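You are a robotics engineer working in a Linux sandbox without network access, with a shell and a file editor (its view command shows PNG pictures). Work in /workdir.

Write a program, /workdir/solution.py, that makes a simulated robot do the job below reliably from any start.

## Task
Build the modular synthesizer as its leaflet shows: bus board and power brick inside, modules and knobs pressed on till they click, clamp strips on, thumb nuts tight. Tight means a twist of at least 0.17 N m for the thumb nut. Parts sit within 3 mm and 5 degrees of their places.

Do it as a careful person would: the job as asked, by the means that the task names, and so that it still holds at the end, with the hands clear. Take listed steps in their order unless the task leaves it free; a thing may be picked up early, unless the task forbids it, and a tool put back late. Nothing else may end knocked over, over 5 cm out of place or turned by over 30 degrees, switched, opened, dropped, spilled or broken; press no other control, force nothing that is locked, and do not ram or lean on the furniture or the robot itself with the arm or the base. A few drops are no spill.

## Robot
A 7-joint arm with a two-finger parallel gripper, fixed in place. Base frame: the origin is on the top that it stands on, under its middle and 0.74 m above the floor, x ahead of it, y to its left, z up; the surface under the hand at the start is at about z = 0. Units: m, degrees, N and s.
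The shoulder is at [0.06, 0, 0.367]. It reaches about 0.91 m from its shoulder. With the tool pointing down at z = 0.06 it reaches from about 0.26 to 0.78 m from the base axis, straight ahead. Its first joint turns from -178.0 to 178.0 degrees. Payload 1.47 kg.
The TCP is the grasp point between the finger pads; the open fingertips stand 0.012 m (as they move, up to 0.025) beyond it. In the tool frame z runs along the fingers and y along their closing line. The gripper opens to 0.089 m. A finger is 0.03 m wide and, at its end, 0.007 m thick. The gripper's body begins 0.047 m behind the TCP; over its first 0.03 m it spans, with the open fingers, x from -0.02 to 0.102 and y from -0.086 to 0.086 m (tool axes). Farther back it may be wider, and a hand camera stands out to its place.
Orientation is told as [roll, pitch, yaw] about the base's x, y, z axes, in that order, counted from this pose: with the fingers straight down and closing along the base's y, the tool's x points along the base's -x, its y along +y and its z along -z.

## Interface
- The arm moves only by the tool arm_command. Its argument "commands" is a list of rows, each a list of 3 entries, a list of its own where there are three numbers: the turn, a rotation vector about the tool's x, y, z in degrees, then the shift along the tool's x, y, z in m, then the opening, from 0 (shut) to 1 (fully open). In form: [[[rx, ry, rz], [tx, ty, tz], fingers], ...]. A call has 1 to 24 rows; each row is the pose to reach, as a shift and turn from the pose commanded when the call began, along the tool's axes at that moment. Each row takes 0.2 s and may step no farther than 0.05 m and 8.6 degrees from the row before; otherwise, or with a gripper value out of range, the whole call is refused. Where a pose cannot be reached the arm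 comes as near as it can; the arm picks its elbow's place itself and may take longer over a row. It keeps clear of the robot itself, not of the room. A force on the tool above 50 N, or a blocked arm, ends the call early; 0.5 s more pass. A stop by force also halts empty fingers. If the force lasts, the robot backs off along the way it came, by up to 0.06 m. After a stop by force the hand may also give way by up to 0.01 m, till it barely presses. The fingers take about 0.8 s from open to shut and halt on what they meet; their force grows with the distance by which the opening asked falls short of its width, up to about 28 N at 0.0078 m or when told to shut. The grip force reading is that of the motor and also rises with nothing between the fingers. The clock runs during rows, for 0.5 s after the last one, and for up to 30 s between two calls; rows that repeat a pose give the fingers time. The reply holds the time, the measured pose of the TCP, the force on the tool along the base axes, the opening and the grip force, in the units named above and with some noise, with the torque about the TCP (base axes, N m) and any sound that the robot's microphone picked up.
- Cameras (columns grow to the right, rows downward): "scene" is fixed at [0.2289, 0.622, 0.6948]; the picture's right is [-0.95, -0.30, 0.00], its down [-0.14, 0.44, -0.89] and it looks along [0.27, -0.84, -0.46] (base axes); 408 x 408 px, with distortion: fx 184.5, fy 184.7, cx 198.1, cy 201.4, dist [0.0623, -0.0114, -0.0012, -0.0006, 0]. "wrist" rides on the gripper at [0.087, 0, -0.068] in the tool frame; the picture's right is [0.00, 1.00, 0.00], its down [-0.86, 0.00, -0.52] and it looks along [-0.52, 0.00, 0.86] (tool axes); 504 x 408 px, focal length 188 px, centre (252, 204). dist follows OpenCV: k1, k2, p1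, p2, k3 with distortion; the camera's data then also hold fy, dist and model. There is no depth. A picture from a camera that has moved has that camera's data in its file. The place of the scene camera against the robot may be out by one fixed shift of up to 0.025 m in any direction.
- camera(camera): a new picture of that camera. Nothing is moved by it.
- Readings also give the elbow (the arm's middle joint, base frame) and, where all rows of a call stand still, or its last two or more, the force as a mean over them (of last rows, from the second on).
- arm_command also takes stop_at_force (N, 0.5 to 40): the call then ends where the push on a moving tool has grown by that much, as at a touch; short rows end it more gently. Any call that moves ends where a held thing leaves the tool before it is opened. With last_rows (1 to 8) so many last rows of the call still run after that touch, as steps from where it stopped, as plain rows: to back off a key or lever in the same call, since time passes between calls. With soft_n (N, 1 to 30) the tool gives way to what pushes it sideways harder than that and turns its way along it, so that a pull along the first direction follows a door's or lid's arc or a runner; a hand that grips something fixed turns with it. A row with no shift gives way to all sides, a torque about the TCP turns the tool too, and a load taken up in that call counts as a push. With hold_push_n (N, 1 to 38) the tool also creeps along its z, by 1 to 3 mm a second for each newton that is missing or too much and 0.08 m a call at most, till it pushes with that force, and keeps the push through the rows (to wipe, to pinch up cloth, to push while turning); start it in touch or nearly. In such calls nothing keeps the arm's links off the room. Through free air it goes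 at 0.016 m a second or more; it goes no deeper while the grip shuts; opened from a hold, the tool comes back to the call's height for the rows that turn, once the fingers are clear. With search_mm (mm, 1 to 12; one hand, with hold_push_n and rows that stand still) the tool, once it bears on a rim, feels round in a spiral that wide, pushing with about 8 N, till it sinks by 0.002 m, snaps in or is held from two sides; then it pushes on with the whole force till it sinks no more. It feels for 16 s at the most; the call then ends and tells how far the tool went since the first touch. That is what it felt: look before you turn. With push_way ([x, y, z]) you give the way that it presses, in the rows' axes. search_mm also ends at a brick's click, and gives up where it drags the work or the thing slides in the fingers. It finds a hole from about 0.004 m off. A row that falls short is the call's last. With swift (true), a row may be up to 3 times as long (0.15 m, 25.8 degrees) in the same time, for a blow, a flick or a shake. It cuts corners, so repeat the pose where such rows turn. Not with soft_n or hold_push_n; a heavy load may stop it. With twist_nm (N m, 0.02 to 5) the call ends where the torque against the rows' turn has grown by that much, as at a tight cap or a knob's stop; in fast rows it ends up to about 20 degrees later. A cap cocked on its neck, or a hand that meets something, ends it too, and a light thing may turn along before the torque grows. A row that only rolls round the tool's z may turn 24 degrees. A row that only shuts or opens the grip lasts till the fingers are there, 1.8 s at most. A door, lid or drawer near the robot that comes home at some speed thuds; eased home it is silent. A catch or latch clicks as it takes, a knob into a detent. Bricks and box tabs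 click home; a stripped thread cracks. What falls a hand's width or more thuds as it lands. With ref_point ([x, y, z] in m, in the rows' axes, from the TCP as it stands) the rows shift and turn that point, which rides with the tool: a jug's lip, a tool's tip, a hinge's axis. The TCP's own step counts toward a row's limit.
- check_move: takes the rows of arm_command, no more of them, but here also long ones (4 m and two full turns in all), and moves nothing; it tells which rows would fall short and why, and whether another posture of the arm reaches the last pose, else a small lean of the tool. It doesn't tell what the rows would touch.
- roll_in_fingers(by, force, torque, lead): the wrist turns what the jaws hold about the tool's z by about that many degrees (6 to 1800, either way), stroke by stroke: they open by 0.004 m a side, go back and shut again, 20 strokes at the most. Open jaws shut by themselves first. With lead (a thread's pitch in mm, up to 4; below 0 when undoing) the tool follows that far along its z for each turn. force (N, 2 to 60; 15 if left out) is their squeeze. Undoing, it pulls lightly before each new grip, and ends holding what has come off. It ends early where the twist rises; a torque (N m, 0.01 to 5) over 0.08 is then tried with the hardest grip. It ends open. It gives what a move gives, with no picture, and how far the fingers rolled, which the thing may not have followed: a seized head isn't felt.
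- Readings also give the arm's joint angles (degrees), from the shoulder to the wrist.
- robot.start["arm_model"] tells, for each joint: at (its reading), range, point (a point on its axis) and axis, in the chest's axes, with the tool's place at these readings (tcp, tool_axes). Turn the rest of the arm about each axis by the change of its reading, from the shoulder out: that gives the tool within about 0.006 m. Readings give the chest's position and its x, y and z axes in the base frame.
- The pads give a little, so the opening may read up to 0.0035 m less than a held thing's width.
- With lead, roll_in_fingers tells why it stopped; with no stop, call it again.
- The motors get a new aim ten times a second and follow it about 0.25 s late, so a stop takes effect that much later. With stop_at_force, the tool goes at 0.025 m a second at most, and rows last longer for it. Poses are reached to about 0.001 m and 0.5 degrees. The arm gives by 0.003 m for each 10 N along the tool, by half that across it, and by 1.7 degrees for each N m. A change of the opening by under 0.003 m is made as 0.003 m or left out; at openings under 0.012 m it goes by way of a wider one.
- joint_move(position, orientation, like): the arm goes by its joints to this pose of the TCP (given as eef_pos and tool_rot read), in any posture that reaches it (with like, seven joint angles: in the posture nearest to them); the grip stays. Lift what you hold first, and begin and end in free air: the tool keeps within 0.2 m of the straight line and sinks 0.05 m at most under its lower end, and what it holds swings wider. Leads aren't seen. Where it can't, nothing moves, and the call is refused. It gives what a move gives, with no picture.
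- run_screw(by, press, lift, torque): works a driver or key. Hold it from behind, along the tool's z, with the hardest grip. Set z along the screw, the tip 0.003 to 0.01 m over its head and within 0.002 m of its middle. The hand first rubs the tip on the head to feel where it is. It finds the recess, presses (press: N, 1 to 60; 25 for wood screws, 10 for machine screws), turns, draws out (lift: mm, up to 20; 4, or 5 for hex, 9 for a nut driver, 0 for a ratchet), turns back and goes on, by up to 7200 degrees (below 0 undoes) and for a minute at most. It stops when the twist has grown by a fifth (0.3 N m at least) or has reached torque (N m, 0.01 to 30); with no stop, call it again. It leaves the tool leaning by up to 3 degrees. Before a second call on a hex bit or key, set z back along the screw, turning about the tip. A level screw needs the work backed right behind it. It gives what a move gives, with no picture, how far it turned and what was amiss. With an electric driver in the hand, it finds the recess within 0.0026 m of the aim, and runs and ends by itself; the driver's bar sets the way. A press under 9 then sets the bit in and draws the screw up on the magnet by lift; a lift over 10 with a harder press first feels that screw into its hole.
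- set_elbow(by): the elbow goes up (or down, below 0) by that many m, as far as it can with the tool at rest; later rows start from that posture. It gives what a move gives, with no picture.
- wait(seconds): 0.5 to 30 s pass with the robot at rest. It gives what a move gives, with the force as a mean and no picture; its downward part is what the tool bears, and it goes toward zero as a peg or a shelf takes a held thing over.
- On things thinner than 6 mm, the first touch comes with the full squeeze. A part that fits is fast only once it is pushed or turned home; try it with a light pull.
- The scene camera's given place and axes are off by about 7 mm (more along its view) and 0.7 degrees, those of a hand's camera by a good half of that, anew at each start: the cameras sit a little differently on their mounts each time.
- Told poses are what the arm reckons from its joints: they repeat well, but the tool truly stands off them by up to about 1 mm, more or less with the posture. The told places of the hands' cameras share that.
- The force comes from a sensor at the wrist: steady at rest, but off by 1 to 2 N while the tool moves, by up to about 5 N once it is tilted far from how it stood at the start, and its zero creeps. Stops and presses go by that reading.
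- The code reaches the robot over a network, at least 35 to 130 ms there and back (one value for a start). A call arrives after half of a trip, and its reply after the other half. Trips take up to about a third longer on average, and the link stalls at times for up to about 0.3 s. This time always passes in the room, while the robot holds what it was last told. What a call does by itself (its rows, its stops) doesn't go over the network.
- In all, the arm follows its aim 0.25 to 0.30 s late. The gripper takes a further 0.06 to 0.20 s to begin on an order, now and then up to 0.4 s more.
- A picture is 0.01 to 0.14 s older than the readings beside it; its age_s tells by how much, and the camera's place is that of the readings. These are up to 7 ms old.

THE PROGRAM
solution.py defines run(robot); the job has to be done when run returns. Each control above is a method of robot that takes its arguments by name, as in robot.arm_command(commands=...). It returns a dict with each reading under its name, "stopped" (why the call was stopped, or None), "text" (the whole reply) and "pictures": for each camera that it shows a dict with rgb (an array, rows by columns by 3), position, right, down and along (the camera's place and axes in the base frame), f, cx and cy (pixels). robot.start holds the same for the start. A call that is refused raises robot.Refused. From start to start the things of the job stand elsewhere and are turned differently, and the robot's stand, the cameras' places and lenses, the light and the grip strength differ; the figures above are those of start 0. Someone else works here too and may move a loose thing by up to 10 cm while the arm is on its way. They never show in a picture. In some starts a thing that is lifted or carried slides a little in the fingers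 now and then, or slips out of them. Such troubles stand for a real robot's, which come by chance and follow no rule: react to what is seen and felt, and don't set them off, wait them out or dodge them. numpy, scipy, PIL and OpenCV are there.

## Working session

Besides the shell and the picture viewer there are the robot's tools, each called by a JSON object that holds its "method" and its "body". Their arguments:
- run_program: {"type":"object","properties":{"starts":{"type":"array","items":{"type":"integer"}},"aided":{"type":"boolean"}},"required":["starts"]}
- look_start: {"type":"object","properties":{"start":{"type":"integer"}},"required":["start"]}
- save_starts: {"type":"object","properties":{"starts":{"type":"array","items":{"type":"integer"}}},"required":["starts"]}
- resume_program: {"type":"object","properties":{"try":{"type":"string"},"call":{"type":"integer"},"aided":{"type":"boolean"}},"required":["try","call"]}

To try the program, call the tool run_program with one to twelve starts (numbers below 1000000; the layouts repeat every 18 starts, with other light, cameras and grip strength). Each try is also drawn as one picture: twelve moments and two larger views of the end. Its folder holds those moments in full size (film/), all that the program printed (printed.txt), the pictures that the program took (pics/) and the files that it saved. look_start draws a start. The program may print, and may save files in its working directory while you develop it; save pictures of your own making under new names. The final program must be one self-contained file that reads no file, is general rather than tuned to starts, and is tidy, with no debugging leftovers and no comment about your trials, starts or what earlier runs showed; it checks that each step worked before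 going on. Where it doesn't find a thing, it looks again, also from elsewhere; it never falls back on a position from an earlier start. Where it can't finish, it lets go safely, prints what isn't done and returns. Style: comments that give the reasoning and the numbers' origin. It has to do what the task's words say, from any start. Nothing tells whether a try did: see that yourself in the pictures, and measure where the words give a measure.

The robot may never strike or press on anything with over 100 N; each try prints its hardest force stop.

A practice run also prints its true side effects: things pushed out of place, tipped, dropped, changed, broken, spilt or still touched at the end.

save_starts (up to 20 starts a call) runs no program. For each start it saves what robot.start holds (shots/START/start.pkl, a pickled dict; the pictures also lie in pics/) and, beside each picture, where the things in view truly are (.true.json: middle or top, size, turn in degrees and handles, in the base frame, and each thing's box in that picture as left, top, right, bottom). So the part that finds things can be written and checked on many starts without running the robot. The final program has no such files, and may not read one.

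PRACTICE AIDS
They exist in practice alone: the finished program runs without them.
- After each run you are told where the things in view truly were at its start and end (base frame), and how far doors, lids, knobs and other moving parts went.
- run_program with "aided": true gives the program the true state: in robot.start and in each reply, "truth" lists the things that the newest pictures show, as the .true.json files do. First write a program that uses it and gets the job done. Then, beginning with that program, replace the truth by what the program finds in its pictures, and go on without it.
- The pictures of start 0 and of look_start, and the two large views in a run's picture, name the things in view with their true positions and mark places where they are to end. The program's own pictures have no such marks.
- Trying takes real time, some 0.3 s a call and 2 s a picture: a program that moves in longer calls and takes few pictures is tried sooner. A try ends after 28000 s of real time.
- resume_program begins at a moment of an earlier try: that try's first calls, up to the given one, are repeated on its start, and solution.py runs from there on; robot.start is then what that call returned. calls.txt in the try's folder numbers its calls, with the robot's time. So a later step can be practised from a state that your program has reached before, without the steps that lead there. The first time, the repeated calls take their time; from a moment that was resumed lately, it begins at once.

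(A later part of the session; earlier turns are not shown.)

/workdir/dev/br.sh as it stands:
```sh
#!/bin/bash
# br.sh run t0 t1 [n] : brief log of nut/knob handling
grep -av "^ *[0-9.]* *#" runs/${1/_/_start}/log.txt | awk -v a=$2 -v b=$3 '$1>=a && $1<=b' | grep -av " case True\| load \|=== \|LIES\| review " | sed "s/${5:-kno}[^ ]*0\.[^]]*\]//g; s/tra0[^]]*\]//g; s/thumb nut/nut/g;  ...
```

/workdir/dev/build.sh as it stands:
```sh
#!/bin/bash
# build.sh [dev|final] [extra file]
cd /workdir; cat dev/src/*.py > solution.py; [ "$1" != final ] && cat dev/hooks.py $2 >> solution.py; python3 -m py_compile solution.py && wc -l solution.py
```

{"method": "resume_program", "body": {"try": "042_start160", "call": 163}}

```text
start 160: the program ran to its end; ended at 603 s after 58 calls; force stops 0; side effects: none; picture: runs/044_start160/film.png
truly, at the start (base frame, m): synthesizer case middle [0.474, -0.163, 0.034], turned 135.0 degrees; bus board middle [0.632, 0.019, 0.025], turned 131.0 degrees; power brick middle [0.722, -0.227, 0.013], turned 135.0 degrees; clamp strip middle [0.591, -0.017, 0.022], turned 131.0 degrees; clamp strip middle [0.555, -0.048, 0.022], turned 131.0 degrees; red oscillator module middle [0.776, -0.28, 0.026], turned 135.0 degrees; blue filter module middle [0.676, -0.38, 0.026], turned 135.0 degrees; yellow envelope module middle [0.622, -0.327, 0.026], turned 135.0 degrees; white mixer module middle [0.83, -0.334, 0.026], turned 135.0 degrees; green delay module middle [0.73, -0.434, 0.026], turned 135.0 degrees; thumb nut middle [0.309, -0.033, 0.011], turned 135.0 degrees; thumb nut middle [0.274, 0.002, 0.011], turned 135.0 degrees; thumb nut middle [0.238, 0.037, 0.011], turned 135.0 degrees; thumb nut middle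 [0.203, 0.073, 0.011], turned 135.0 degrees; encoder knob middle [0.387, 0.045, 0.013], turned 135.0 degrees; encoder knob middle [0.351, 0.08, 0.013], turned 135.0 degrees
truly, at the end (base frame, m): synthesizer case middle [0.474, -0.163, 0.034], turned 135.0 degrees; clamp strip middle [0.591, -0.017, 0.022], turned 131.0 degrees; clamp strip middle [0.555, -0.048, 0.022], turned 131.0 degrees; red oscillator module middle [0.532, -0.22, 0.05], turned 135.0 degrees; blue filter module middle [0.503, -0.191, 0.05], turned 135.0 degrees; yellow envelope module middle [0.474, -0.163, 0.05], turned 135.0 degrees; white mixer module middle [0.416, -0.105, 0.05], turned 135.0 degrees; green delay module middle [0.445, -0.134, 0.05], turned 135.0 degrees; thumb nut middle [0.309, -0.033, 0.011], turned 135.0 degrees; thumb nut middle [0.274, 0.002, 0.011], turned 135.0 degrees; thumb nut middle [0.238, 0.037, 0.011], turned 135.0 degrees; thumb nut middle [0.203, 0.073, 0.011], turned 135.0 degrees; encoder knob middle [0.387, 0.045, 0.013], turned 135.0 degrees; encoder knob middle [0.351, 0.08, 0.013], turned 135.0 degrees; encoder knob middle [0.313, 0.041, 0.013], turned 135.0 degrees; encoder knob middle [0.316, 0.115, 0.013], turned 135.0 degrees
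```

```bash
cd /workdir; dev/br.sh 044_160 0 2000 40 '\(kno\|thu\|cla\)' | tail -22; cat dev/drop.py; for s in 140 146 148 152 153 154 155 157; do echo $s $(grep -ac 'DROP' runs/041_start$s/log.txt) $(tail -1 runs/041_start$s/log.txt | cut -c1-80); done
```

```text
 409 survey whi0.63[-173 13 1 T8] 
 418 confirm whi True 2 [0.59, 0.46] [-174 13 2 T10]
 418 take whi [0 -0 52] open 32 tool [582 -287 53 T10]
 427 confirm whi False 5 [0.46, 0.23] [-174 13 2 T10]
 427 !! the white module is not where it was.
 433 confirm whi False 5 [0.46, 0.17] [-174 13 2 T10]
 433 note whi0.51[-108 -118 28] whi0.50[-128 1 45 T4]
 452 confirm whi False 7 [0.51, 0.06] [-108 -118 28]
 452 note whi0.53[-43 -150 29]
 469 confirm whi False 8 [0.53, 0.09] [-43 -150 29]
 469 note whi0.56[-84 -162 29 T7] whi/side/0.68[-42 -26 63 T79]
 486 confirm whi False 9 [0.56, 0.07] [-84 -162 29 T7]
 486 note whi0.60[-92 -161 26 T12]
 543 survey whi0.95[-2 276 1] 
 556 confirm whi True 15 [0.95, 0.95] [-2 277 0]
 556 take whi [0 -0 52] open 32 tool [277 -359 52]
 569 confirm whi True 16 [0.75, 0.87] [-2 278 0]
 588 lowered True off [-0.66 0.15 1.38]
 590 sits white module True 0.89 [0 -0 0 T0]
 595 lowered True off [ 0.61 -0.01 0.04]

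# ---- drop test: lets go of some parts on the way, skips the tightening
import random as _rnd
DROP_P=dict(bus=0,pow=0,red=0,blu=0,yel=0,gre=0,whi=0,cla=0,thu=1,kno=.4)
LAST_STEP=5
STEPS=STEPS[:LAST_STEP]
_D=dict(seat=None,armed=False,carry=False,until=1e9,fails=0,dropped=False)
class _Fail(Exception): pass
class _End(Exception): pass
_inst=Builder.install
def _install(self,seat):
    if _D['seat'] is None: _rnd.seed(int(self.scene.camera.error[0,3]*1e4))
    _D.update(seat=seat,armed=_rnd.random()<DROP_P[seat.shape.name[:3]],until=_S["t"]+600,dropped=False); t0=_S['t']
    try:
        _inst(self,seat)
        if _D['dropped']: log('!! RECOVERED',seat.shape.name,round(_S['t']-t0))
    except (Trouble,_Fail) as t:
        _D['until']=1e9; log('!! FAILED',seat.shape.name,t); _bi.print('FAILED',seat.shape.name); _D['fails']+=1
        if self.arm.load:
            with suppress(Trouble): self.park()
        if self.arm.load: self.let_go()
        if _D['fails']>=2: raise _End
        self.scene.set_built(self.scene.built+[seat])
    _D['until']=1e9
Builder.install=_install
Builder.review=lambda self,seats: None
Builder.tighten=lambda self,seat: None
_call3=Arm.call
def _call4(self,control,**k):
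    if _S['t']>_D['until']: raise _Fail('time')
    rows=k.get('commands',[])
    if _D['armed'] and _D['carry'] and len(rows)>=6:
        _D['armed']=False; _D['dropped']=True; n=_rnd.randrange(1,len(rows)-1); wide=(self.width+14)/FULL_OPENING
        k['commands']=[r[:2]+[wide if i>=n else r[2]] for i,r in enumerate(rows)][:n+2]
        _call3(self,control,**k); log('!! DROP',_n(self.load.shape),n,'of',len(rows),_c(self.tool))
        self.grip(0); self.send([self.aim]*4)
        for t in _S['tr'] or []:
            if t['name'].split()[-1]==self.load.shape.name.split()[-1] and t['name'][:3]==self.load.shape.name[:3] and 'centre' in t and (self.load.shape.symmetry or t.get('tilt',0)>8):
                log('!! LIES tilt',t.get('tilt'),_c(shift(*np.array(t['centre'])*1000)@turn(z=t['yaw'])))
        _D['b'].check_load(_D['from'])
    return _call3(self,control,**k)
Arm.call=_call4
_carry=Builder.carry
def _carry2(self,place):
    _D['carry']=True; _D['b']=self; _D['from']=self.arm.tool
    try: return _carry(self,place)
    finally: _D['carry']=False
Builder.carry=_carry2
_run2=run
def run(robot):
    try: _run2(robot)
    except _End: _bi.print('ended')
140 6 1869.5 !! The synthesizer is built.
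146 3
148 7 1252.7 !! The synthesizer is built.
152 5 2400.1 !! The synthesizer is built.
153 6
154 5
155 5 1825.4 !! The synthesizer is built.
157 3
```

```bash
cd /workdir; cat dev/src/30_vision.py
```

```text
# ----------------------------------------------------------------------------------------------
# Seeing: wire models of the things are matched to the edges in the hand camera's pictures
# ----------------------------------------------------------------------------------------------

# What changes on stepping over an edge into a thing, as weights on relative red, green and blue.
# Weights that sum to zero see a hue and are blind to shadows.
ANY = (0, 0, 0)
BRIGHTER = (0.58, 0.58, 0.58)
DARKER = (-0.58, -0.58, -0.58)
GREENER = (-2.0, 2.4, -0.4)
GOLDEN = (1.05, 0.75, -1.8)
GOLD_ON_BLACK = (1.2, 0.4, -0.4)
BLACK_ON_GREEN = (0.3, -1.4, 0.0)

SEEN = 0.45     # least support of a thing that is there: about half of its edges are plain to see
LIKELY, SURE = 0.6, 0.7      # supports that chance likenesses seldom and hardly ever reach

# Middle and half width of the hue in degrees, then the least and most saturation.
COLOURS = {"red": (0, 16, 0.22, 1), "yellow": (43, 21, 0.42, 1), "blue": (221, 18, 0.33, 1),
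           "green": (135, 38, 0.27, 1), "brass": (42, 20, 0.42, 1), "grey": (0, 180, 0, 0.3),
           "black": (0, 180, 0, 0.45)}


def has_colour(rgb, name):
    hue, width, least, most = COLOURS[name]
    hsv = cv2.cvtColor(rgb.reshape(-1, 1, 3), cv2.COLOR_RGB2HSV).reshape(rgb.shape)
    return (np.abs(wrap(hsv[..., 0] - hue)) <= width) & (hsv[..., 1] >= least) & (hsv[..., 1] <= most)


class Shape:
    """Wire model of a thing, with its origin under its middle.

    Every edge sample is a row of seven vectors: its place, the edge's direction, the way into
    the thing, the colour key, the normals of the two faces that meet there, and a last one whose
    first entry says that the edge shows only where it is part of the outline."""

    def __init__(self, name, top, symmetry):
        self.name = name
        self.top = top              # height of the face that is searched for
        self.symmetry = symmetry    # the turn after which it looks the same; 0 if round
        self.samples = np.zeros((0, 7, 3))
        self.marks = np.zeros((0, 2, 3))        # places of print, and the step from each to plain ground
        self.blocks, self.solids = [], []       # both are in the hand's way, but only blocks hide edges
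        self.barrels, self.paints = [], []
        self.holds = []
        self.levels = (2.0,)        # heights at which it may be lying: table and tray floor are 0 and 4
        self.tilts = []             # for a tumbled part: the turns in which it is searched for
        self.guesses = []           # turns about its middle by which a first sighting may be wrong
        self.part = self            # the upright shape of the same part
        self.lies = [self]          # the shapes of all the ways in which the part may come to lie
        self.righting = None        # for a fallen part: the turn that brings it to the lie before
        self.proof = SEEN           # the support that it takes to believe in it
        self.rarity = 0.0           # by how much its support must beat that of the upright shape

    @cached_property
    def bulk(self):
        return np.array(self.blocks + self.solids)

    @property
    def height(self):
        return self.bulk[:, 1, 2].max()

    @cached_property
    def radius(self):
        return np.abs(self.bulk[:, :, :2]).max()

    def spins(self):
        """The turns about its axis that leave it looking the same."""
        return [turn(z=angle) for angle in range(0, 360, self.symmetry or 15)]

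    def joined(self, parts):
        """This shape with others set on it, each at a place and not turned."""
        whole = Shape(self.name, self.top, self.symmetry)
        whole.levels = self.levels
        for part, place in [(self, np.zeros(3))] + parts:
            whole.samples = np.concatenate([whole.samples, part.samples + np.eye(7)[:, :1] * place])
            whole.marks = np.concatenate([whole.marks, part.marks + np.eye(2)[:, :1] * place])
            whole.blocks += [block + place for block in part.blocks]
            whole.solids += [solid + place for solid in part.solids]
        return whole

    def laid(self, how, top, symmetry):
        """A shape made of barrels, turned by `how` through right angles and put on the ground."""
        shape = Shape(self.name, top, symmetry)
        how = shift(*-apply(how, self.height / 2 * UP)) @ how
        how = shift(z=-lowest(how, self.bulk)) @ how
        shape.samples = np.concatenate([self.samples[:, :6] @ how[:3, :3].T, self.samples[:, 6:]], 1)
        shape.samples[:, 0] += how[:3, 3]
        shape.samples[:, 3] = self.samples[:, 3]
        shape.solids = [np.sort(apply(how, solid), 0) for solid in self.solids]
        shape.barrels = [(how, *barrel[1:]) for barrel in self.barrels]
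        shape.paints = [(colour, apply(how, spots)) for colour, spots in self.paints]
        return shape

    def may_lie_as(self, fallen, righting=None, rarity=0.03):
        """A fallen part shows little more than an outline, and so needs better proof."""
        fallen.part, fallen.levels, fallen.righting = self, self.levels, righting
        fallen.proof, fallen.rarity = self.proof + 0.15, rarity
        self.lies.append(fallen)

    def _add(self, place, along, inward, key, face, other, outline=False):
        rows = np.broadcast_arrays(place, along, inward, key, face, other, (outline, 0, 0))
        self.samples = np.concatenate([self.samples, np.stack(rows, 1)])

    def edge(self, a, b, inward, key=ANY, face=UP, other=UP, outline=False, spacing=4.0):
        a, b = np.array(a, float), np.array(b, float)
        count = np.clip(round(norm(b - a) / spacing), 2, 18)    # or long edges would drown the details
        s = np.linspace(1.5, norm(b - a) - 1.5, count)[:, None]
        self._add(a + s * unit(b - a), unit(b - a), inward, key, face, other, outline)

    def rectangle(self, x, y, z, key=ANY, face=UP, **style):
        (x0, y0, _), (x1, y1, _) = box(x, y, 0)
        corners = np.array([(x0, y0, z), (x1, y0, z), (x1, y1, z), (x0, y1, z)])
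        for a, b in zip(corners, np.roll(corners, -1, 0)):
            inward = np.cross(UP, unit(b - a))
            self.edge(a, b, inward + 0.5 * (UP - face), key, face, -inward, **style)

    def cuboid(self, x, y, z, key, spacing=4.0):
        """A block that shows only by its outline."""
        (x0, y0, z0), (x1, y1, z1) = block = box(x, y, z)
        self.blocks.append(block)
        self.rectangle(x, y, z1, key, outline=True, spacing=spacing)
        self.rectangle(x, y, z0, key, -UP, outline=True, spacing=spacing)
        for px, sx in ((x0, -1), (x1, 1)):
            for py, sy in ((y0, -1), (y1, 1)):
                self.edge((px, py, z0), (px, py, z1), (-sx, -sy, 0), key, (sx, 0, 0), (0, sy, 0), True, spacing)

    def ring(self, x, y, z, radius, key=ANY, face=UP, rim=False, count=12):
        """A circle on a face, or a barrel's rim."""
        angle = np.arange(count) * 2 * np.pi / count
        out = np.stack([np.cos(angle), np.sin(angle), 0 * angle], 1)
        self._add((x, y, z) + radius * out, np.cross(UP, out), -out - rim * face, key, face, out if rim else face, rim)

    def barrel(self, radius, low, high, key):
        """An upright cylinder that shows only by its outline."""
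        self.barrels.append((np.eye(4), radius, low, high, key))
        self.solids.append(box(radius, radius, (low, high)))
        self.ring(0, 0, low, radius, key, -UP, True, round(2 * radius))
        self.ring(0, 0, high, radius, key, UP, True, round(2 * radius))

    def paint(self, colour, xs, ys, z):
        self.paints.append((colour, np.array([(x, y, z) for x in xs for y in ys], float)))

    def mark(self, xs, ys, z, step):
        self.marks = np.concatenate([self.marks, [((x, y, z), step) for x in xs for y in ys]])

    def bare(self, spots, eye):
        """The spots of paint that the eye can judge: not hidden, nor seen so flat that they mirror."""
        return spots[~blocked(eye, spots + 0.5 * UP, self.blocks) & (unit(eye - spots)[:, 2] > 0.45)]

    def seen_from(self, eye):
        """The edge samples that an eye at this place, in the thing's frame, can see."""
        rows = self.samples
        facing = (rows[:, 4:6] * (eye - rows[:, :1])).sum(2) > 0
        rows = rows[np.where(rows[:, 6, 0] > 0, facing[:, 0] != facing[:, 1], facing.any(1))]
        rows = rows[~blocked(eye, rows[:, 0], [b + [[0.4], [-0.4]] for b in self.blocks]), :4]
        for frame, radius, low, high, key in self.barrels:
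            x, y, z = apply(inv(frame), eye)
            if np.hypot(x, y) > 0.3 * abs(z) + radius:      # else its sides are a mere pixel or two long
                for angle in np.arctan2(y, x) + np.array([-1, 1]) * np.arccos(radius / np.hypot(x, y)):
                    out, axis = frame[:3, :3] @ (np.cos(angle), np.sin(angle), 0), frame[:3, 2]
                    rows = np.concatenate([rows, [[frame[:3, 3] + radius * out + s * axis, axis, -out, key]
                                                  for s in np.arange(low + 2, high - 1, 3)]])
        for frame, radius, low, high, _ in self.barrels[:-1]:       # each may hide the ones after it
            rays = apply(inv(frame), rows[:, 0] + np.arange(1, 16)[:, None, None] * unit(eye - rows[:, 0]))
            inside = (norm(rays[..., :2]) < radius - 0.4) & (np.abs(rays[..., 2] * 2 - low - high) < high - low - 0.8)
            rows = rows[~inside.any(0)]
        return rows


class Camera:
    """How the hand camera truly sits against its told pose; found by calibration."""

    def __init__(self):
        self.error = np.eye(4)


class View:
    """One picture of the hand camera, with the tool's pose and opening at that moment."""

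    def __init__(self, picture, camera, tool, width):
        self.image = np.asarray(picture["rgb"], np.float32)
        self.camera = camera
        axes = np.array([picture[name] for name in ("right", "down", "along")]).T
        self.told = pose(Rotation.from_matrix(axes).as_matrix(), np.array(picture["position"]) / MM)
        self.focal = picture["f"]
        self.centre = np.array([picture["cx"], picture["cy"]]) - 0.5    # pixel 0 spans 0 to 1
        self.cover = [(tool, gripper_blocks(width)[:-1])]     # poses and blocks that hide part of the view

    @property
    def pose(self):
        return self.told @ self.camera.error

    def behind(self, cover):
        """The same view with more of it hidden."""
        view = copy(self)
        view.cover = self.cover + cover
        return view

    def project(self, points, T=np.eye(4)):
        q = apply(inv(self.pose) @ T, points)
        return self.centre + self.focal * q[..., :2] / np.maximum(q[..., 2:], 1.0)

    def sample(self, pixels):
        grid = pixels.reshape(len(pixels), -1, 2).astype(np.float32)
        colours = cv2.remap(self.image, grid, None, cv2.INTER_CUBIC, borderMode=cv2.BORDER_REPLICATE)
        return np.clip(colours, 0, 255).reshape(pixels.shape[:-1] + (3,))

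    def shows(self, points, T=np.eye(4)):
        """Which points are inside the picture and not behind the gripper or other cover."""
        pixels = self.project(points, T)
        seen = ((pixels > 3) & (pixels < np.array(self.image.shape[1::-1]) - 4)).all(1)
        for frame, blocks in self.cover:
            eye = apply(inv(frame), self.pose[:3, 3])
            seen[seen] = ~blocked(eye, apply(inv(frame) @ T, points[seen]), blocks)
        return seen

    def edges(self, shape, T, reach):
        """Looks for each visible model edge within `reach` pixels along its normal. Gives the
        model points, their normals in the picture, the pixels found and how clear each edge is."""
        rows = shape.seen_from(apply(inv(T), self.pose[:3, 3]))
        rows = rows[self.shows(rows[:, 0], T)]
        if not len(rows):
            return np.zeros((0, 3)), np.zeros((0, 2)), np.zeros((0, 2)), np.zeros(0)
        points, keys = rows[:, 0], rows[:, 3]
        pixels = self.project(points, T)
        along = unit(self.project(points + rows[:, 1], T) - pixels)
        normal = along[:, ::-1] * (1, -1)
        normal *= np.sign(((self.project(points + rows[:, 2], T) - pixels) * normal).sum(1))[:, None]
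        s = np.arange(-np.ceil(2 * reach) - 3, np.ceil(2 * reach) + 4) / 2
        lines = pixels[:, None] + s[:, None] * normal[:, None]
        profile = sum(self.sample(lines + k * along[:, None]) for k in (-1.2, 0, 1.2)) / 3
        # Dividing by the local colour makes an edge in shadow count as much as one in the light;
        # the 15 grey levels keep the grain of black surfaces from counting.
        slope = (profile[:, 3:] - profile[:, :-3]) / (profile.mean(1, keepdims=True) + 15)
        s = (s[3:] + s[:-3]) / 2
        strength = np.where(keys.any(1)[:, None], (slope * keys[:, None]).sum(2), norm(slope))
        left, mid, right = strength[:, :-2], strength[:, 1:-1], strength[:, 2:]
        peak = np.where((mid >= left) & (mid > right), np.maximum(mid, 0), 0)
        best = (np.sqrt(peak) * np.exp(-(s[1:-1] / reach) ** 2)).argmax(1)
        pick = np.arange(len(best)), best
        bend = np.maximum(2 * mid[pick] - left[pick] - right[pick], 1e-6)
        offset = s[1:-1][best] + 0.25 * np.clip((right[pick] - left[pick]) / bend, -1, 1)
        clear = peak[pick] ** 2 / (peak[pick] ** 2 + 0.1 ** 2)
        return points, normal, pixels + offset[:, None] * normal, clear

    def support(self, shape, T):
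        """From 0 to 1: how well the picture bears out the shape at this pose."""
        points, normal, found, clear = self.edges(shape, T, 2.0)
        eye = apply(inv(T), self.pose[:3, 3])
        if len(points) < 12 or unit(eye)[2] < 0.4 and not (shape.barrels or shape.tilts):
            return 0.0      # a flat thing seen edge on is a mere line
        match = clear * np.exp(-(norm(found - self.project(points, T)) / 1.1) ** 4)
        # Edges of both main directions must match, or any straight rim would pass for a long thing.
        weights = (normal @ np.linalg.eigh(normal.T @ normal)[1]) ** 2 + 0.02
        score = np.sqrt(np.prod(match @ weights / weights.sum(0)))
        for colour, spots in shape.paints:
            spots = shape.bare(spots[self.shows(spots, T)], eye)
            if len(spots):
                score *= min(1.0, has_colour(self.sample(self.project(spots, T)), colour).mean() / 0.6)
        return score

    def ink(self, shape, T):
        """How much the shape's marks stand out from the ground beside them."""
        places, steps = shape.marks[:, 0], shape.marks[:, 1]
        eye = apply(inv(T), self.pose[:3, 3])
        seen = np.ones(len(places), bool)
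        for k in (-1, 0, 1):
            seen &= self.shows(places + k * steps, T) & ~blocked(eye, places + k * steps + 0.5 * UP, shape.bulk)
        if not seen.any():
            return 0.0
        before, on, after = (self.sample(self.project((places + k * steps)[seen], T)) for k in (-1, 0, 1))
        # The lesser of the two differences ignores the border of a shadow.
        return np.mean(np.minimum(norm(on - before), norm(on - after)) / (norm(on) + 25))

    def plan(self, T, half, step):
        """The plane z = 0 of the frame T as if seen square on, and which of it is in sight."""
        x, y = (np.arange(-round(h / step), round(h / step) + 1) * step for h in half)
        points = np.stack(np.broadcast_arrays(x[None], y[:, None], 0.0), 2)
        coarse = points[::3, ::3]
        seen = self.shows(coarse.reshape(-1, 3), T).reshape(coarse.shape[:2]).astype(np.float32)
        seen = cv2.resize(seen, points.shape[1::-1]) > 0.99
        return self.sample(self.project(points, T)), seen, points


def fit(views, shape, T, slack, reach=3.0, pivot=np.eye(4), camera=None):
    """Refines the pose T to match the edges in all views. `slack` holds how far it may be off along
    and about the axes of the pivot, a pose on the thing. With a camera, its error is fitted too.

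    Blur and shine make a thing look up to half a pixel larger or smaller, which for a nut or knob
    would mean 5 mm in distance. So these may be magnified by about that much in each view."""
    slack = np.r_[slack, (6, 6, 6, 0.7, 0.7, 0.7) if camera else (), [0.5 if shape.barrels else 0.001] * len(views)]
    probes = np.eye(6) * 0.01
    change = np.zeros(len(slack))
    for span in np.r_[np.geomspace(reach, 1.5, 4 + int(reach)), 1.5, 1.5]:
        matches = [(view, *view.edges(shape, T, span)) for view in views]
        rows, misses, weights = [], [], []
        for own, (view, points, normal, found, clear) in zip(np.eye(len(views)), matches):
            pixels, whole = view.project(points, T), view.project(shape.samples[:, 0], T)
            zoom = ((pixels - whole.mean(0)) * normal).sum(1) / max(norm(whole.std(0)), 1)
            frames = [T @ pivot @ nudge(probe) @ inv(pivot) for probe in probes]
            if camera:
                frames += [view.pose @ nudge(-probe) @ inv(view.pose) @ T for probe in probes]
            moves = [((view.project(points, F) - pixels) * normal).sum(1) / 0.01 for F in frames]
            rows.append(np.c_[np.transpose(moves), np.outer(zoom, own)])
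            misses.append(((found - pixels) * normal).sum(1))
            weights.append(clear)
        J, miss, clear = np.concatenate(rows), np.concatenate(misses), np.concatenate(weights)
        step = np.zeros(len(slack))
        for scale in span * np.array([0.8, 0.5, 0.35]):
            weight = clear / (1 + ((miss - J @ step) / scale) ** 2) / scale ** 2
            step = np.linalg.solve(J.T * weight @ J + np.diag(slack ** -2.0),
                                   J.T @ (weight * miss) - change / slack ** 2)
        change[:-len(views)] += step[:-len(views)]
        T = T @ pivot @ nudge(step[:6]) @ inv(pivot)
        if camera:
            camera.error = camera.error @ nudge(step[6:12])
    return T


def pattern(shape, T, eye, level):
    """The edges of a thing at T as the eye sees them on this level, told in complex numbers: their
    places, their normals and their colour keys, and the spots of each paint. Of a thing that lies
    flat only the upper edges are taken, which look the same from anywhere."""
    eye = eye if shape.tilts else apply(T, 1e5 * UP + (1, 2, 0))

    def mapped(points):
        rays = apply(T, points) - eye
        return (eye + rays * (level - eye[2]) / rays[:, 2:] - T[:3, 3])[:, :2] @ (1, 1j)

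    rows = shape.seen_from(apply(inv(T), eye))
    if not shape.tilts:
        rows = rows[(np.abs(rows[:, 0, 2] - shape.top) < (13 if shape.barrels else 2.5)) & (np.abs(rows[:, 1, 2]) < 0.8)]
    places = mapped(rows[:, 0])
    normals = 1j * (mapped(rows[:, 0] + rows[:, 1]) - places)
    normals *= np.sign(((mapped(rows[:, 0] + rows[:, 2]) - places) * normals.conj()).real)
    paints = [mapped(shape.bare(spots, apply(inv(T), eye))) for _, spots in shape.paints]
    return places, normals, rows[:, 3], paints


def sightings(view, shape, centre, radius, ground, count):
    """Poses near `centre` at which the shape might rest on the height `ground`, best first.

    The picture is mapped on the level of the shape's upper edges. There those edges are a rigid
    pattern, so all places are tried at once by correlation, for one turn after the other."""
    level, size = ground + shape.top, norm(shape.samples[:, 0, :2]).max()
    step = max((view.pose[2, 3] - level) / view.focal, size / 60, radius / 160)
    border, middle = int((size + 40 * bool(shape.tilts)) / step) + 2, int(radius / step)
    image, seen, grid = view.plan(shift(centre[0], centre[1], level), [(border + middle) * step] * 2, step)
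    smooth = cv2.GaussianBlur(image, (0, 0), 0.7)
    scale = seen[..., None] / (cv2.GaussianBlur(image, (0, 0), 2.5) + 15)
    slope = (cv2.Sobel(smooth, -1, 1, 0) + 1j * cv2.Sobel(smooth, -1, 0, 1)) * scale / 4
    # Gradients are complex numbers. Squared, they no longer tell which side is the brighter.
    # For each colour key there are 16 maps: how clear an edge is at each of 16 bearings.
    maps = {}
    for key in set(map(tuple, shape.samples[:, 3])):
        field = slope @ key if any(key) else (slope ** 2).sum(2)
        field = field / (np.abs(field) + (0.12 if any(key) else 0.12 ** 2))
        maps[key] = [cv2.GaussianBlur(np.maximum((field * bearing).real, 0).astype(np.float32), (0, 0), 0.8)
                     for bearing in np.exp(-2j * np.pi * np.arange(16) / 16)]
    masks = [(has_colour(smooth, colour) & seen).astype(np.float32) for colour, _ in shape.paints]
    grid = grid[border:-border, border:-border]

    def mean_over(layers, places):
        corners = np.round([places.imag / step, places.real / step]).astype(int).clip(-border, border) + border
        total = np.zeros(grid.shape[:2], np.float32)
        for layer, row, column in zip(layers, *corners):
            total += layer[row:row + len(total), column:column + len(total)]
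        return total / len(places)

    found = []
    for tilt in shape.tilts or [np.eye(4)]:
        rest = shift(centre[0], centre[1], ground - lowest(tilt, shape.bulk))
        best, best_yaw = np.zeros(grid.shape[:2]), np.zeros(grid.shape[:2])
        for yaw in np.arange(0, 180, np.degrees(2.2 * step / size)) if shape.symmetry else [0]:
            places, normals, keys, paints = pattern(shape, rest @ turn(z=yaw) @ tilt, view.pose[:3, 3], level)
            score = 1.0
            for mask, spots in zip(masks, paints):
                score = score * (np.minimum(1, mean_over([mask] * len(spots), spots) / 0.6) if len(spots) else 1)
            if np.max(score) > 0.5:
                bearings = np.round(np.angle(normals ** np.where(keys.any(1), 1, 2)) * 8 / np.pi).astype(int) % 16
                score = score * mean_over([maps[tuple(key)][k] for key, k in zip(keys, bearings)], places)
                best_yaw[score > best] = yaw
                best = np.maximum(best, score)
        best[norm(grid) > radius] = 0
        for _ in range(count):
            at = np.unravel_index(best.argmax(), best.shape)
            if best[at] > 0.15:
                found.append((best[at], shift(*grid[at][:2]) @ rest @ turn(z=best_yaw[at]) @ tilt))
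            offsets = np.abs((grid - grid[at]) @ turn(z=best_yaw[at])[:3, :2])
            best[(offsets < 0.5 * shape.bulk[:, 1, :2].max(0) + 10).all(2)] = 0
    return [T for _, T in sorted(found, key=lambda item: -item[0])[:count + len(shape.tilts)]]


def support(views, shape, T):
    return min(view.support(shape, T) for view in views)


def settle(views, shape, T, reach=4.0, untouched=False):
    """The pose near T that suits the views best, and its support. A thing is taken to lie flat
    unless a tilted pose does clearly better, as a small tilt is easily read into the grain. Into
    a nut or knob even a large one is, so they count as flat unless they have fallen and nothing else fits."""
    yaw = 15 if shape.symmetry else 0.01
    middle = shift(z=shape.top)

    def best(starts, slack):
        return max((fit(views, shape, start, slack, reach, middle) for start in starts),
                   key=lambda found: support(views, shape, found))

    guesses = [np.eye(4)] + shape.guesses + shape.tilts * (len(views) > 1)
    starts = [levelled(T @ middle) @ guess @ inv(middle) for guess in guesses]
    flat = best([start for start in starts if tilt_of(start) < 1], (10, 10, 5, 0.01, 0.01, yaw))
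    T = best([T if tilt_of(T) > 1 else flat] + [start for start in starts if tilt_of(start) > 1], (10, 10, 10, 15, 15, yaw))
    plain = support(views, shape, flat)
    gain = support(views, shape, T) - plain
    if gain < 0.05 or shape.barrels and (untouched or plain > SEEN or gain < 0.15 or tilt_of(T) < 15):
        T = flat
    if len(shape.marks):    # it looks alike both ways round but for its marks
        T = max((T, T @ turn(z=180)), key=lambda way: sum(view.ink(shape, way) for view in views))
    return T, support(views, shape, T)


def overlap(shape_a, A, shape_b, B):
    """Whether two things would fill the same space if they stood at the same height."""
    return clearance(grounded(A), shape_a.bulk, grounded(B), shape_b.bulk) < -1.5


def detect(view, shape, centre, radius, count, levels=None):
    """Where the view shows things of this shape round the centre: (pose, support), best first."""
    found = []
    tries = [settle([view], shape, T) for level in levels or shape.levels
             for T in sightings(view, shape, centre, radius, level, count)]
    for T, score in sorted(tries, key=lambda item: -item[1]):
        whole = view.shows(shape.samples[:, 0], T).mean() > 0.75    # a few edges fit almost anywhere
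        if score > shape.proof and whole and not any(overlap(shape, T, shape, other) for other, _ in found):
            found.append((T, score))
    return found
```

```bash
cd /workdir; cp -r dev/src dev/src_045; dev/build.sh dev dev/drop.py
```

```text
2041 solution.py
```

{"method": "run_program", "body": {"starts": [146,153,154,157,147,151], "aided": true}}

```text
start 146: the program ran to its end; ended at 2044 s after 737 calls; force stops 0; side effects: none; picture: runs/045_start146/film.png
truly, at the start (base frame, m): synthesizer case middle [0.44, -0.121, 0.034], turned 134.0 degrees; bus board middle [0.642, 0.032, 0.022], turned 117.0 degrees; power brick middle [0.701, -0.207, 0.013], turned 128.0 degrees; clamp strip middle [0.572, -0.017, 0.022], turned 131.0 degrees; clamp strip middle [0.537, -0.048, 0.022], turned 131.0 degrees; red oscillator module middle [0.749, -0.266, 0.026], turned 128.0 degrees; blue filter module middle [0.636, -0.353, 0.026], turned 128.0 degrees; yellow envelope module middle [0.59, -0.293, 0.026], turned 128.0 degrees; white mixer module middle [0.795, -0.327, 0.026], turned 128.0 degrees; green delay module middle [0.683, -0.413, 0.026], turned 128.0 degrees; thumb nut middle [0.274, 0.002, 0.011], turned 135.0 degrees; thumb nut middle [0.238, 0.038, 0.011], turned 135.0 degrees; thumb nut middle [0.203, 0.073, 0.011], turned 135.0 degrees; thumb nut middle [0.168, 0.108, 0.011], turned 135.0 degrees; encoder knob middle [0.351, 0.08, 0.013], turned 135.0 degrees; encoder knob middle [0.316, 0.115, 0.013], turned 135.0 degrees
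truly, at the end (base frame, m): synthesizer case middle [0.439, -0.122, 0.034], turned 134.0 degrees; bus board middle [0.42, -0.14, 0.019], turned -46.0 degrees; clamp strip middle [0.398, -0.162, 0.054], turned 134.0 degrees; clamp strip middle [0.48, -0.082, 0.054], turned 134.0 degrees; red oscillator module middle [0.495, -0.18, 0.05], turned 134.0 degrees; blue filter module middle [0.467, -0.151, 0.05], turned 134.0 degrees; yellow envelope module middle [0.439, -0.122, 0.05], turned 134.0 degrees; white mixer module middle [0.382, -0.063, 0.05], turned 134.0 degrees; green delay module middle [0.41, -0.092, 0.05], turned 134.0 degrees; thumb nut middle [0.396, 0.006, 0.07], turned 15.0 degrees; thumb nut middle [0.565, -0.169, 0.07], turned 26.0 degrees; thumb nut middle [0.482, -0.25, 0.07], turned 88.0 degrees; thumb nut middle [0.312, -0.074, 0.07], turned 45.0 degrees; encoder knob middle [0.386, -0.115, 0.06], turned 131.0 degrees; encoder knob middle [0.443, -0.174, 0.06], turned 138.0 degrees; encoder knob middle [0.415, -0.145, 0.06], turned 140.0 degrees
FAILED knob
The synthesizer is built.

start 153: the program ran to its end; ended at 2358 s after 858 calls; force stops 0; side effects: none; picture: runs/045_start153/film.png
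truly, at the start (base frame, m): synthesizer case middle [0.474, -0.155, 0.034], turned 137.0 degrees; bus board middle [0.631, 0.02, 0.025], turned 141.0 degrees; power brick middle [0.7, -0.222, 0.013], turned -140.0 degrees; clamp strip middle [0.597, -0.023, 0.022], turned 141.0 degrees; clamp strip middle [0.568, -0.06, 0.022], turned 141.0 degrees; red oscillator module middle [0.776, -0.28, 0.026], turned 135.0 degrees; blue filter module middle [0.676, -0.38, 0.026], turned 135.0 degrees; yellow envelope module middle [0.622, -0.327, 0.026], turned 135.0 degrees; white mixer module middle [0.83, -0.334, 0.026], turned 135.0 degrees; green delay module middle [0.73, -0.434, 0.026], turned 135.0 degrees; thumb nut middle [0.309, -0.033, 0.011], turned 135.0 degrees; thumb nut middle [0.274, 0.002, 0.011], turned 135.0 degrees; thumb nut middle [0.238, 0.038, 0.011], turned 135.0 degrees; thumb nut middle [0.203, 0.073, 0.011], turned 135.0 degrees; encoder knob middle [0.387, 0.045, 0.013], turned 135.0 degrees; encoder knob middle [0.351, 0.08, 0.013], turned 135.0 degrees
truly, at the end (base frame, m): synthesizer case middle [0.471, -0.156, 0.034], turned 136.0 degrees; clamp strip middle [0.431, -0.197, 0.054], turned 136.0 degrees; clamp strip middle [0.512, -0.115, 0.054], turned 136.0 degrees; red oscillator module middle [0.529, -0.213, 0.05], turned 136.0 degrees; blue filter module middle [0.5, -0.184, 0.05], turned 136.0 degrees; yellow envelope module middle [0.471, -0.156, 0.05], turned 136.0 degrees; white mixer module middle [0.412, -0.099, 0.05], turned 136.0 degrees; green delay module middle [0.442, -0.127, 0.05], turned 136.0 degrees; thumb nut middle [0.424, -0.029, 0.07], turned 130.0 degrees; thumb nut middle [0.343, -0.112, 0.071], turned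 59.0 degrees; thumb nut middle [0.518, -0.283, 0.07], turned 91.0 degrees; thumb nut middle [0.599, -0.199, 0.07], turned 61.0 degrees; encoder knob middle [0.419, -0.151, 0.06], turned -61.0 degrees; encoder knob middle [0.389, -0.123, 0.06], turned 160.0 degrees; encoder knob middle [0.494, -0.132, 0.06], turned 165.0 degrees; encoder knob middle [0.477, -0.208, 0.06], turned -173.0 degrees
The synthesizer is built.

start 154: the program ran to its end; ended at 2382 s after 821 calls; force stops 0; side effects: none; picture: runs/045_start154/film.png
truly, at the start (base frame, m): synthesizer case middle [0.226, -0.339, 0.034], turned 92.0 degrees; bus board middle [0.476, -0.331, 0.025], turned 85.0 degrees; power brick middle [0.356, -0.587, 0.013], turned 98.0 degrees; clamp strip middle [0.405, -0.339, 0.022], turned 90.0 degrees; clamp strip middle [0.358, -0.339, 0.022], turned 90.0 degrees; red oscillator module middle [0.351, -0.647, 0.026], turned 90.0 degrees; blue filter module middle [0.209, -0.647, 0.026], turned 90.0 degrees; yellow envelope module middle [0.209, -0.571, 0.026], turned 90.0 degrees; white mixer module middle [0.351, -0.723, 0.026], turned 90.0 degrees; green delay module middle [0.209, -0.723, 0.026], turned 90.0 degrees; thumb nut middle [0.195, -0.142, 0.011], turned 90.0 degrees; thumb nut middle [0.195, -0.092, 0.011], turned 90.0 degrees; thumb nut middle [0.195, -0.042, 0.011], turned 90.0 degrees; thumb nut middle [0.195, 0.008, 0.011], turned 90.0 degrees; encoder knob middle [0.305, -0.142, 0.013], turned 90.0 degrees; encoder knob middle [0.305, -0.092, 0.013], turned 90.0 degrees
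truly, at the end (base frame, m): synthesizer case middle [0.226, -0.339, 0.034], turned 92.0 degrees; clamp strip middle [0.168, -0.342, 0.054], turned 92.0 degrees; clamp strip middle [0.284, -0.337, 0.054], turned 92.0 degrees; red oscillator module middle [0.229, -0.42, 0.05], turned 92.0 degrees; blue filter module middle [0.227, -0.379, 0.05], turned 92.0 degrees; yellow envelope module middle [0.226, -0.339, 0.05], turned 92.0 degrees; white mixer module middle [0.223, -0.257, 0.05], turned 92.0 degrees; green delay module middle [0.224, -0.298, 0.05], turned 92.0 degrees; thumb nut middle [0.172, -0.463, 0.071], turned -43.0 degrees; thumb nut middle [0.288, -0.458, 0.071], turned 46.0 degrees; thumb nut middle [0.279, -0.215, 0.071], turned 32.0 degrees; thumb nut middle [0.163, -0.219, 0.071], turned -76.0 degrees; encoder knob middle [0.259, -0.337, 0.06], turned -142.0 degrees; encoder knob middle [0.391, -0.238, 0.015], turned 80.0 degrees; encoder knob middle [0.358, -0.437, 0.015], turned 168.0 degrees; encoder knob middle [0.387, -0.359, 0.015], turned -164.0 degrees
FAILED knob
FAILED knob
ended

start 157: the program ran to its end; ended at 2050 s after 755 calls; force stops 0; side effects: none; picture: runs/045_start157/film.png
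truly, at the start (base frame, m): synthesizer case middle [0.474, -0.163, 0.034], turned 135.0 degrees; bus board middle [0.678, 0.009, 0.015], turned -47.0 degrees; power brick middle [0.737, -0.225, 0.013], turned 62.0 degrees; clamp strip middle [0.6, -0.049, 0.022], turned 133.0 degrees; clamp strip middle [0.566, -0.081, 0.022], turned 133.0 degrees; red oscillator module middle [0.776, -0.28, 0.026], turned 135.0 degrees; blue filter module middle [0.676, -0.38, 0.026], turned 135.0 degrees; yellow envelope module middle [0.622, -0.327, 0.026], turned 135.0 degrees; white mixer module middle [0.83, -0.334, 0.026], turned 135.0 degrees; green delay module middle [0.73, -0.434, 0.026], turned 135.0 degrees; thumb nut middle [0.296, -0.039, 0.011], turned 128.0 degrees; thumb nut middle [0.265, 0.0, 0.011], turned 128.0 degrees; thumb nut middle [0.235, 0.04, 0.011], turned 128.0 degrees; thumb nut middle [0.204, 0.079, 0.011], turned 128.0 degrees; encoder knob middle [0.383, 0.028, 0.013], turned 128.0 degrees; encoder knob middle [0.352, 0.068, 0.013], turned 128.0 degrees
truly, at the end (base frame, m): synthesizer case middle [0.473, -0.163, 0.034], turned 135.0 degrees; clamp strip middle [0.433, -0.205, 0.054], turned 135.0 degrees; clamp strip middle [0.515, -0.122, 0.054], turned 135.0 degrees; red oscillator module middle [0.531, -0.221, 0.05], turned 135.0 degrees; blue filter module middle [0.502, -0.192, 0.05], turned 135.0 degrees; yellow envelope module middle [0.473, -0.163, 0.05], turned 135.0 degrees; white mixer module middle [0.416, -0.105, 0.05], turned 135.0 degrees; green delay module middle [0.445, -0.134, 0.05], turned 135.0 degrees; thumb nut middle [0.428, -0.036, 0.071], turned 118.0 degrees; thumb nut middle [0.601, -0.208, 0.07], turned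 30.0 degrees; thumb nut middle [0.519, -0.29, 0.07], turned 94.0 degrees; thumb nut middle [0.346, -0.118, 0.07], turned 96.0 degrees; encoder knob middle [0.45, -0.186, 0.06], turned -142.0 degrees; encoder knob middle [0.497, -0.14, 0.06], turned 160.0 degrees; encoder knob middle [0.508, -0.244, 0.06], turned 159.0 degrees; encoder knob middle [0.421, -0.157, 0.06], turned 145.0 degrees
FAILED knob
The synthesizer is built.

start 147: the program ran to its end; ended at 2634 s after 975 calls; force stops 1, the hardest at 50 N; side effects: synth knob5 is still touched; picture: runs/045_start147/film.png
truly, at the start (base frame, m): synthesizer case middle [0.474, -0.163, 0.034], turned 135.0 degrees; bus board middle [0.64, -0.013, 0.025], turned 132.0 degrees; power brick middle [0.747, -0.216, 0.013], turned 120.0 degrees; clamp strip middle [0.599, -0.05, 0.022], turned 132.0 degrees; clamp strip middle [0.564, -0.082, 0.022], turned 132.0 degrees; red oscillator module middle [0.776, -0.28, 0.026], turned 135.0 degrees; blue filter module middle [0.676, -0.38, 0.026], turned 135.0 degrees; yellow envelope module middle [0.622, -0.327, 0.026], turned 135.0 degrees; white mixer module middle [0.83, -0.334, 0.026], turned 135.0 degrees; green delay module middle [0.73, -0.434, 0.026], turned 135.0 degrees; thumb nut middle [0.308, -0.035, 0.011], turned 136.0 degrees; thumb nut middle [0.272, -0.001, 0.011], turned 136.0 degrees; thumb nut middle [0.236, 0.034, 0.011], turned 136.0 degrees; thumb nut middle [0.2, 0.068, 0.011], turned 136.0 degrees; encoder knob middle [0.384, 0.044, 0.013], turned 136.0 degrees; encoder knob middle [0.348, 0.079, 0.013], turned 136.0 degrees
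truly, at the end (base frame, m): synthesizer case middle [0.473, -0.163, 0.034], turned 135.0 degrees; bus board middle [0.455, -0.181, 0.019], turned 135.0 degrees; power brick middle [0.491, -0.144, 0.017], turned 135.0 degrees; clamp strip middle [0.515, -0.122, 0.054], turned 135.0 degrees; clamp strip middle [0.433, -0.204, 0.054], turned 135.0 degrees; red oscillator module middle [0.531, -0.22, 0.05], turned 135.0 degrees; blue filter module middle [0.502, -0.192, 0.05], turned 135.0 degrees; yellow envelope module middle [0.473, -0.163, 0.05], turned 135.0 degrees; white mixer module middle [0.415, -0.105, 0.05], turned 135.0 degrees; green delay module middle [0.444, -0.134, 0.05], turned 135.0 degrees; thumb nut middle [0.346, -0.118, 0.071], turned 112.0 degrees; thumb nut middle [0.528, -0.041, 0.013], turned 49.0 degrees; thumb nut middle [0.428, -0.036, 0.071], turned 78.0 degrees; encoder knob middle [0.496, -0.139, 0.06], turned -133.0 degrees; encoder knob middle [0.45, -0.186, 0.06], turned 167.0 degrees; encoder knob middle [0.421, -0.157, 0.06], turned 126.0 degrees
FAILED thumb nut
FAILED knob
ended

start 151: the program ran to its end; ended at 2496 s after 965 calls; force stops 0; side effects: none; picture: runs/045_start151/film.png
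truly, at the start (base frame, m): synthesizer case middle [0.22, -0.35, 0.034], turned 90.0 degrees; bus board middle [0.464, -0.37, 0.025], turned 87.0 degrees; power brick middle [0.35, -0.571, 0.013], turned 90.0 degrees; clamp strip middle [0.409, -0.368, 0.022], turned 87.0 degrees; clamp strip middle [0.362, -0.366, 0.022], turned 87.0 degrees; red oscillator module middle [0.351, -0.647, 0.026], turned 90.0 degrees; blue filter module middle [0.209, -0.647, 0.026], turned 90.0 degrees; yellow envelope module middle [0.209, -0.571, 0.026], turned 90.0 degrees; white mixer module middle [0.351, -0.723, 0.026], turned 90.0 degrees; green delay module middle [0.209, -0.723, 0.026], turned 90.0 degrees; thumb nut middle [0.195, -0.142, 0.011], turned 90.0 degrees; thumb nut middle [0.195, -0.092, 0.011], turned 90.0 degrees; thumb nut middle [0.195, -0.042, 0.011], turned 90.0 degrees; thumb nut middle [0.195, 0.008, 0.011], turned 90.0 degrees; encoder knob middle [0.305, -0.142, 0.013], turned 90.0 degrees; encoder knob middle [0.305, -0.092, 0.013], turned 90.0 degrees
truly, at the end (base frame, m): synthesizer case middle [0.219, -0.349, 0.034], turned 90.0 degrees; clamp strip middle [0.278, -0.349, 0.054], turned 90.0 degrees; clamp strip middle [0.162, -0.35, 0.054], turned 90.0 degrees; red oscillator module middle [0.22, -0.431, 0.05], turned 90.0 degrees; blue filter module middle [0.22, -0.39, 0.05], turned 90.0 degrees; yellow envelope module middle [0.219, -0.349, 0.05], turned 90.0 degrees; white mixer module middle [0.219, -0.267, 0.05], turned 90.0 degrees; green delay module middle [0.219, -0.308, 0.05], turned 90.0 degrees; thumb nut middle [0.224, -0.365, 0.062], turned 165.0 degrees; thumb nut middle [0.16, -0.227, 0.07], turned -12.0 degrees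; thumb nut middle [0.276, -0.227, 0.07], turned 13.0 degrees; thumb nut middle [0.162, -0.471, 0.07], turned 59.0 degrees; encoder knob middle [0.186, -0.349, 0.06], turned 180.0 degrees; encoder knob middle [0.187, -0.431, 0.06], turned 121.0 degrees; encoder knob middle [0.252, -0.349, 0.06], turned 105.0 degrees; encoder knob middle [0.186, -0.308, 0.06], turned 75.0 degrees
FAILED thumb nut
FAILED knob
ended
```

```bash
cd /workdir; for d in runs/045*; do echo "## $d"; grep -a 'DROP\|RECOVERED\|FAILED\|LIES' $d/log.txt | grep -av LIES | sed 's/  */ /g; s/ y-\?[0-9.]*//; s/thumb nut/nut/; s/ [0-9]* of [0-9]*//' | cut -c1-90 | paste -sd' ' | sed 's/!! //g; s/\.[0-9]//g'; done; grep -a -B6 -A4 'above' runs/045_start147/log.txt | sed 's/  */ /g' | cut -c1-220 | head -40
```

```text
## runs/045_start146
 435 DROP thu [107 -77 120 T25]  500 RECOVERED nut 90  544 DROP thu [189 -158 125 T17]  603 RECOVERED nut 104  621 DROP thu [137 50 119 T17] 1040 RECOVERED nut 436 1062 DROP thu [178 13 122 T25] 1116 RECOVERED nut 77 1233 DROP kno [99 -36 115] 1280 RECOVERED knob 68 1386 DROP kno [40 33 117] 1432 RECOVERED knob 67 2034 FAILED knob time
## runs/045_start147
 563 DROP thu [80 -11 117 T9]  617 RECOVERED nut 70  684 DROP thu [187 -159 125 T18]  775 RECOVERED nut 158  804 DROP thu [122 58 116]  847 RECOVERED nut 72  878 DROP thu [86 -169 116] 1453 FAILED nut time 1537 DROP kno [54 -38 118 T8] 1596 RECOVERED knob 84 1620 DROP kno [-23 22 116] 1682 RECOVERED knob 86 1750 DROP kno/side/ [232 -144 117 T33] 1807 RECOVERED knob 84 2633 FAILED knob time
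## runs/045_start151
 409 DROP thu [-124 57 121 T17]  464 RECOVERED nut 85  488 DROP thu [195 13 120 T23]  550 RECOVERED nut 86  621 DROP thu/head/ [-112 85 126]  807 RECOVERED nut 257  917 DROP thu/side/ [-54 35 117 T29] 1408 FAILED nut time 1441 DROP kno [318 -114 119 T8] 1543 RECOVERED knob 136 1675 DROP kno [114 -86 117] 1761 RECOVERED knob 109 2495 FAILED knob time
## runs/045_start153
 466 DROP thu [211 -58 118 T25]  518 RECOVERED nut 77  544 DROP thu/head/ [242 -4 124 T9]  606 RECOVERED nut 88  628 DROP thu [120 57 118 T9]  670 RECOVERED nut 64  695 DROP thu [-58 -99 118 T17]  901 RECOVERED nut 231  988 DROP kno [67 -31 119 T6] 1036 RECOVERED knob 71 1056 DROP kno [-9 0 115] 1111 RECOVERED knob 75 1131 DROP kno [105 -83 116 T0] 1188 RECOVERED knob 77 1208 DROP kno [140 -44 121 T16] 1676 RECOVERED knob 488
## runs/045_start154
 403 DROP thu [99 -95 120 T25]  458 RECOVERED nut 83  483 DROP thu [117 -57 119 T18]  616 RECOVERED nut 158  686 DROP thu/head/ [-207 159 116 T5]  779 RECOVERED nut 163  842 DROP thu [-145 86 116 T0]  974 RECOVERED nut 194  994 DROP kno [163 -70 117 T7] 1064 RECOVERED knob 90 1163 DROP kno [337 -96 115] 1720 FAILED knob time 2381 FAILED knob time
## runs/045_start157
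 491 DROP thu [90 -68 119 T25]  548 RECOVERED nut 86  564 DROP thu [249 20 117 T10]  614 RECOVERED nut 66  636 DROP thu [156 42 118 T9]  757 RECOVERED nut 143  873 DROP thu [-119 -58 118 T17] 1159 RECOVERED nut 401 1318 DROP kno [53 -68 117] 1357 RECOVERED knob 73 2045 FAILED knob time
 ~~~~~~~~~^^^^^^^^^^^^^^^^^^^^^^^^^^^^^^^^^^^^^^^^^
 File "solution.py", line 2019, in _call4
 if _S['t']>_D['until']: raise _Fail('time')
 ^^^^^^^^^^^^^^^^^^^
<run_path>._Fail: time

During handling of the above exception, another exception occurred:

Traceback (most recent call last):
 File "solution.py", line 1987, in run
 try: _run(robot)
```

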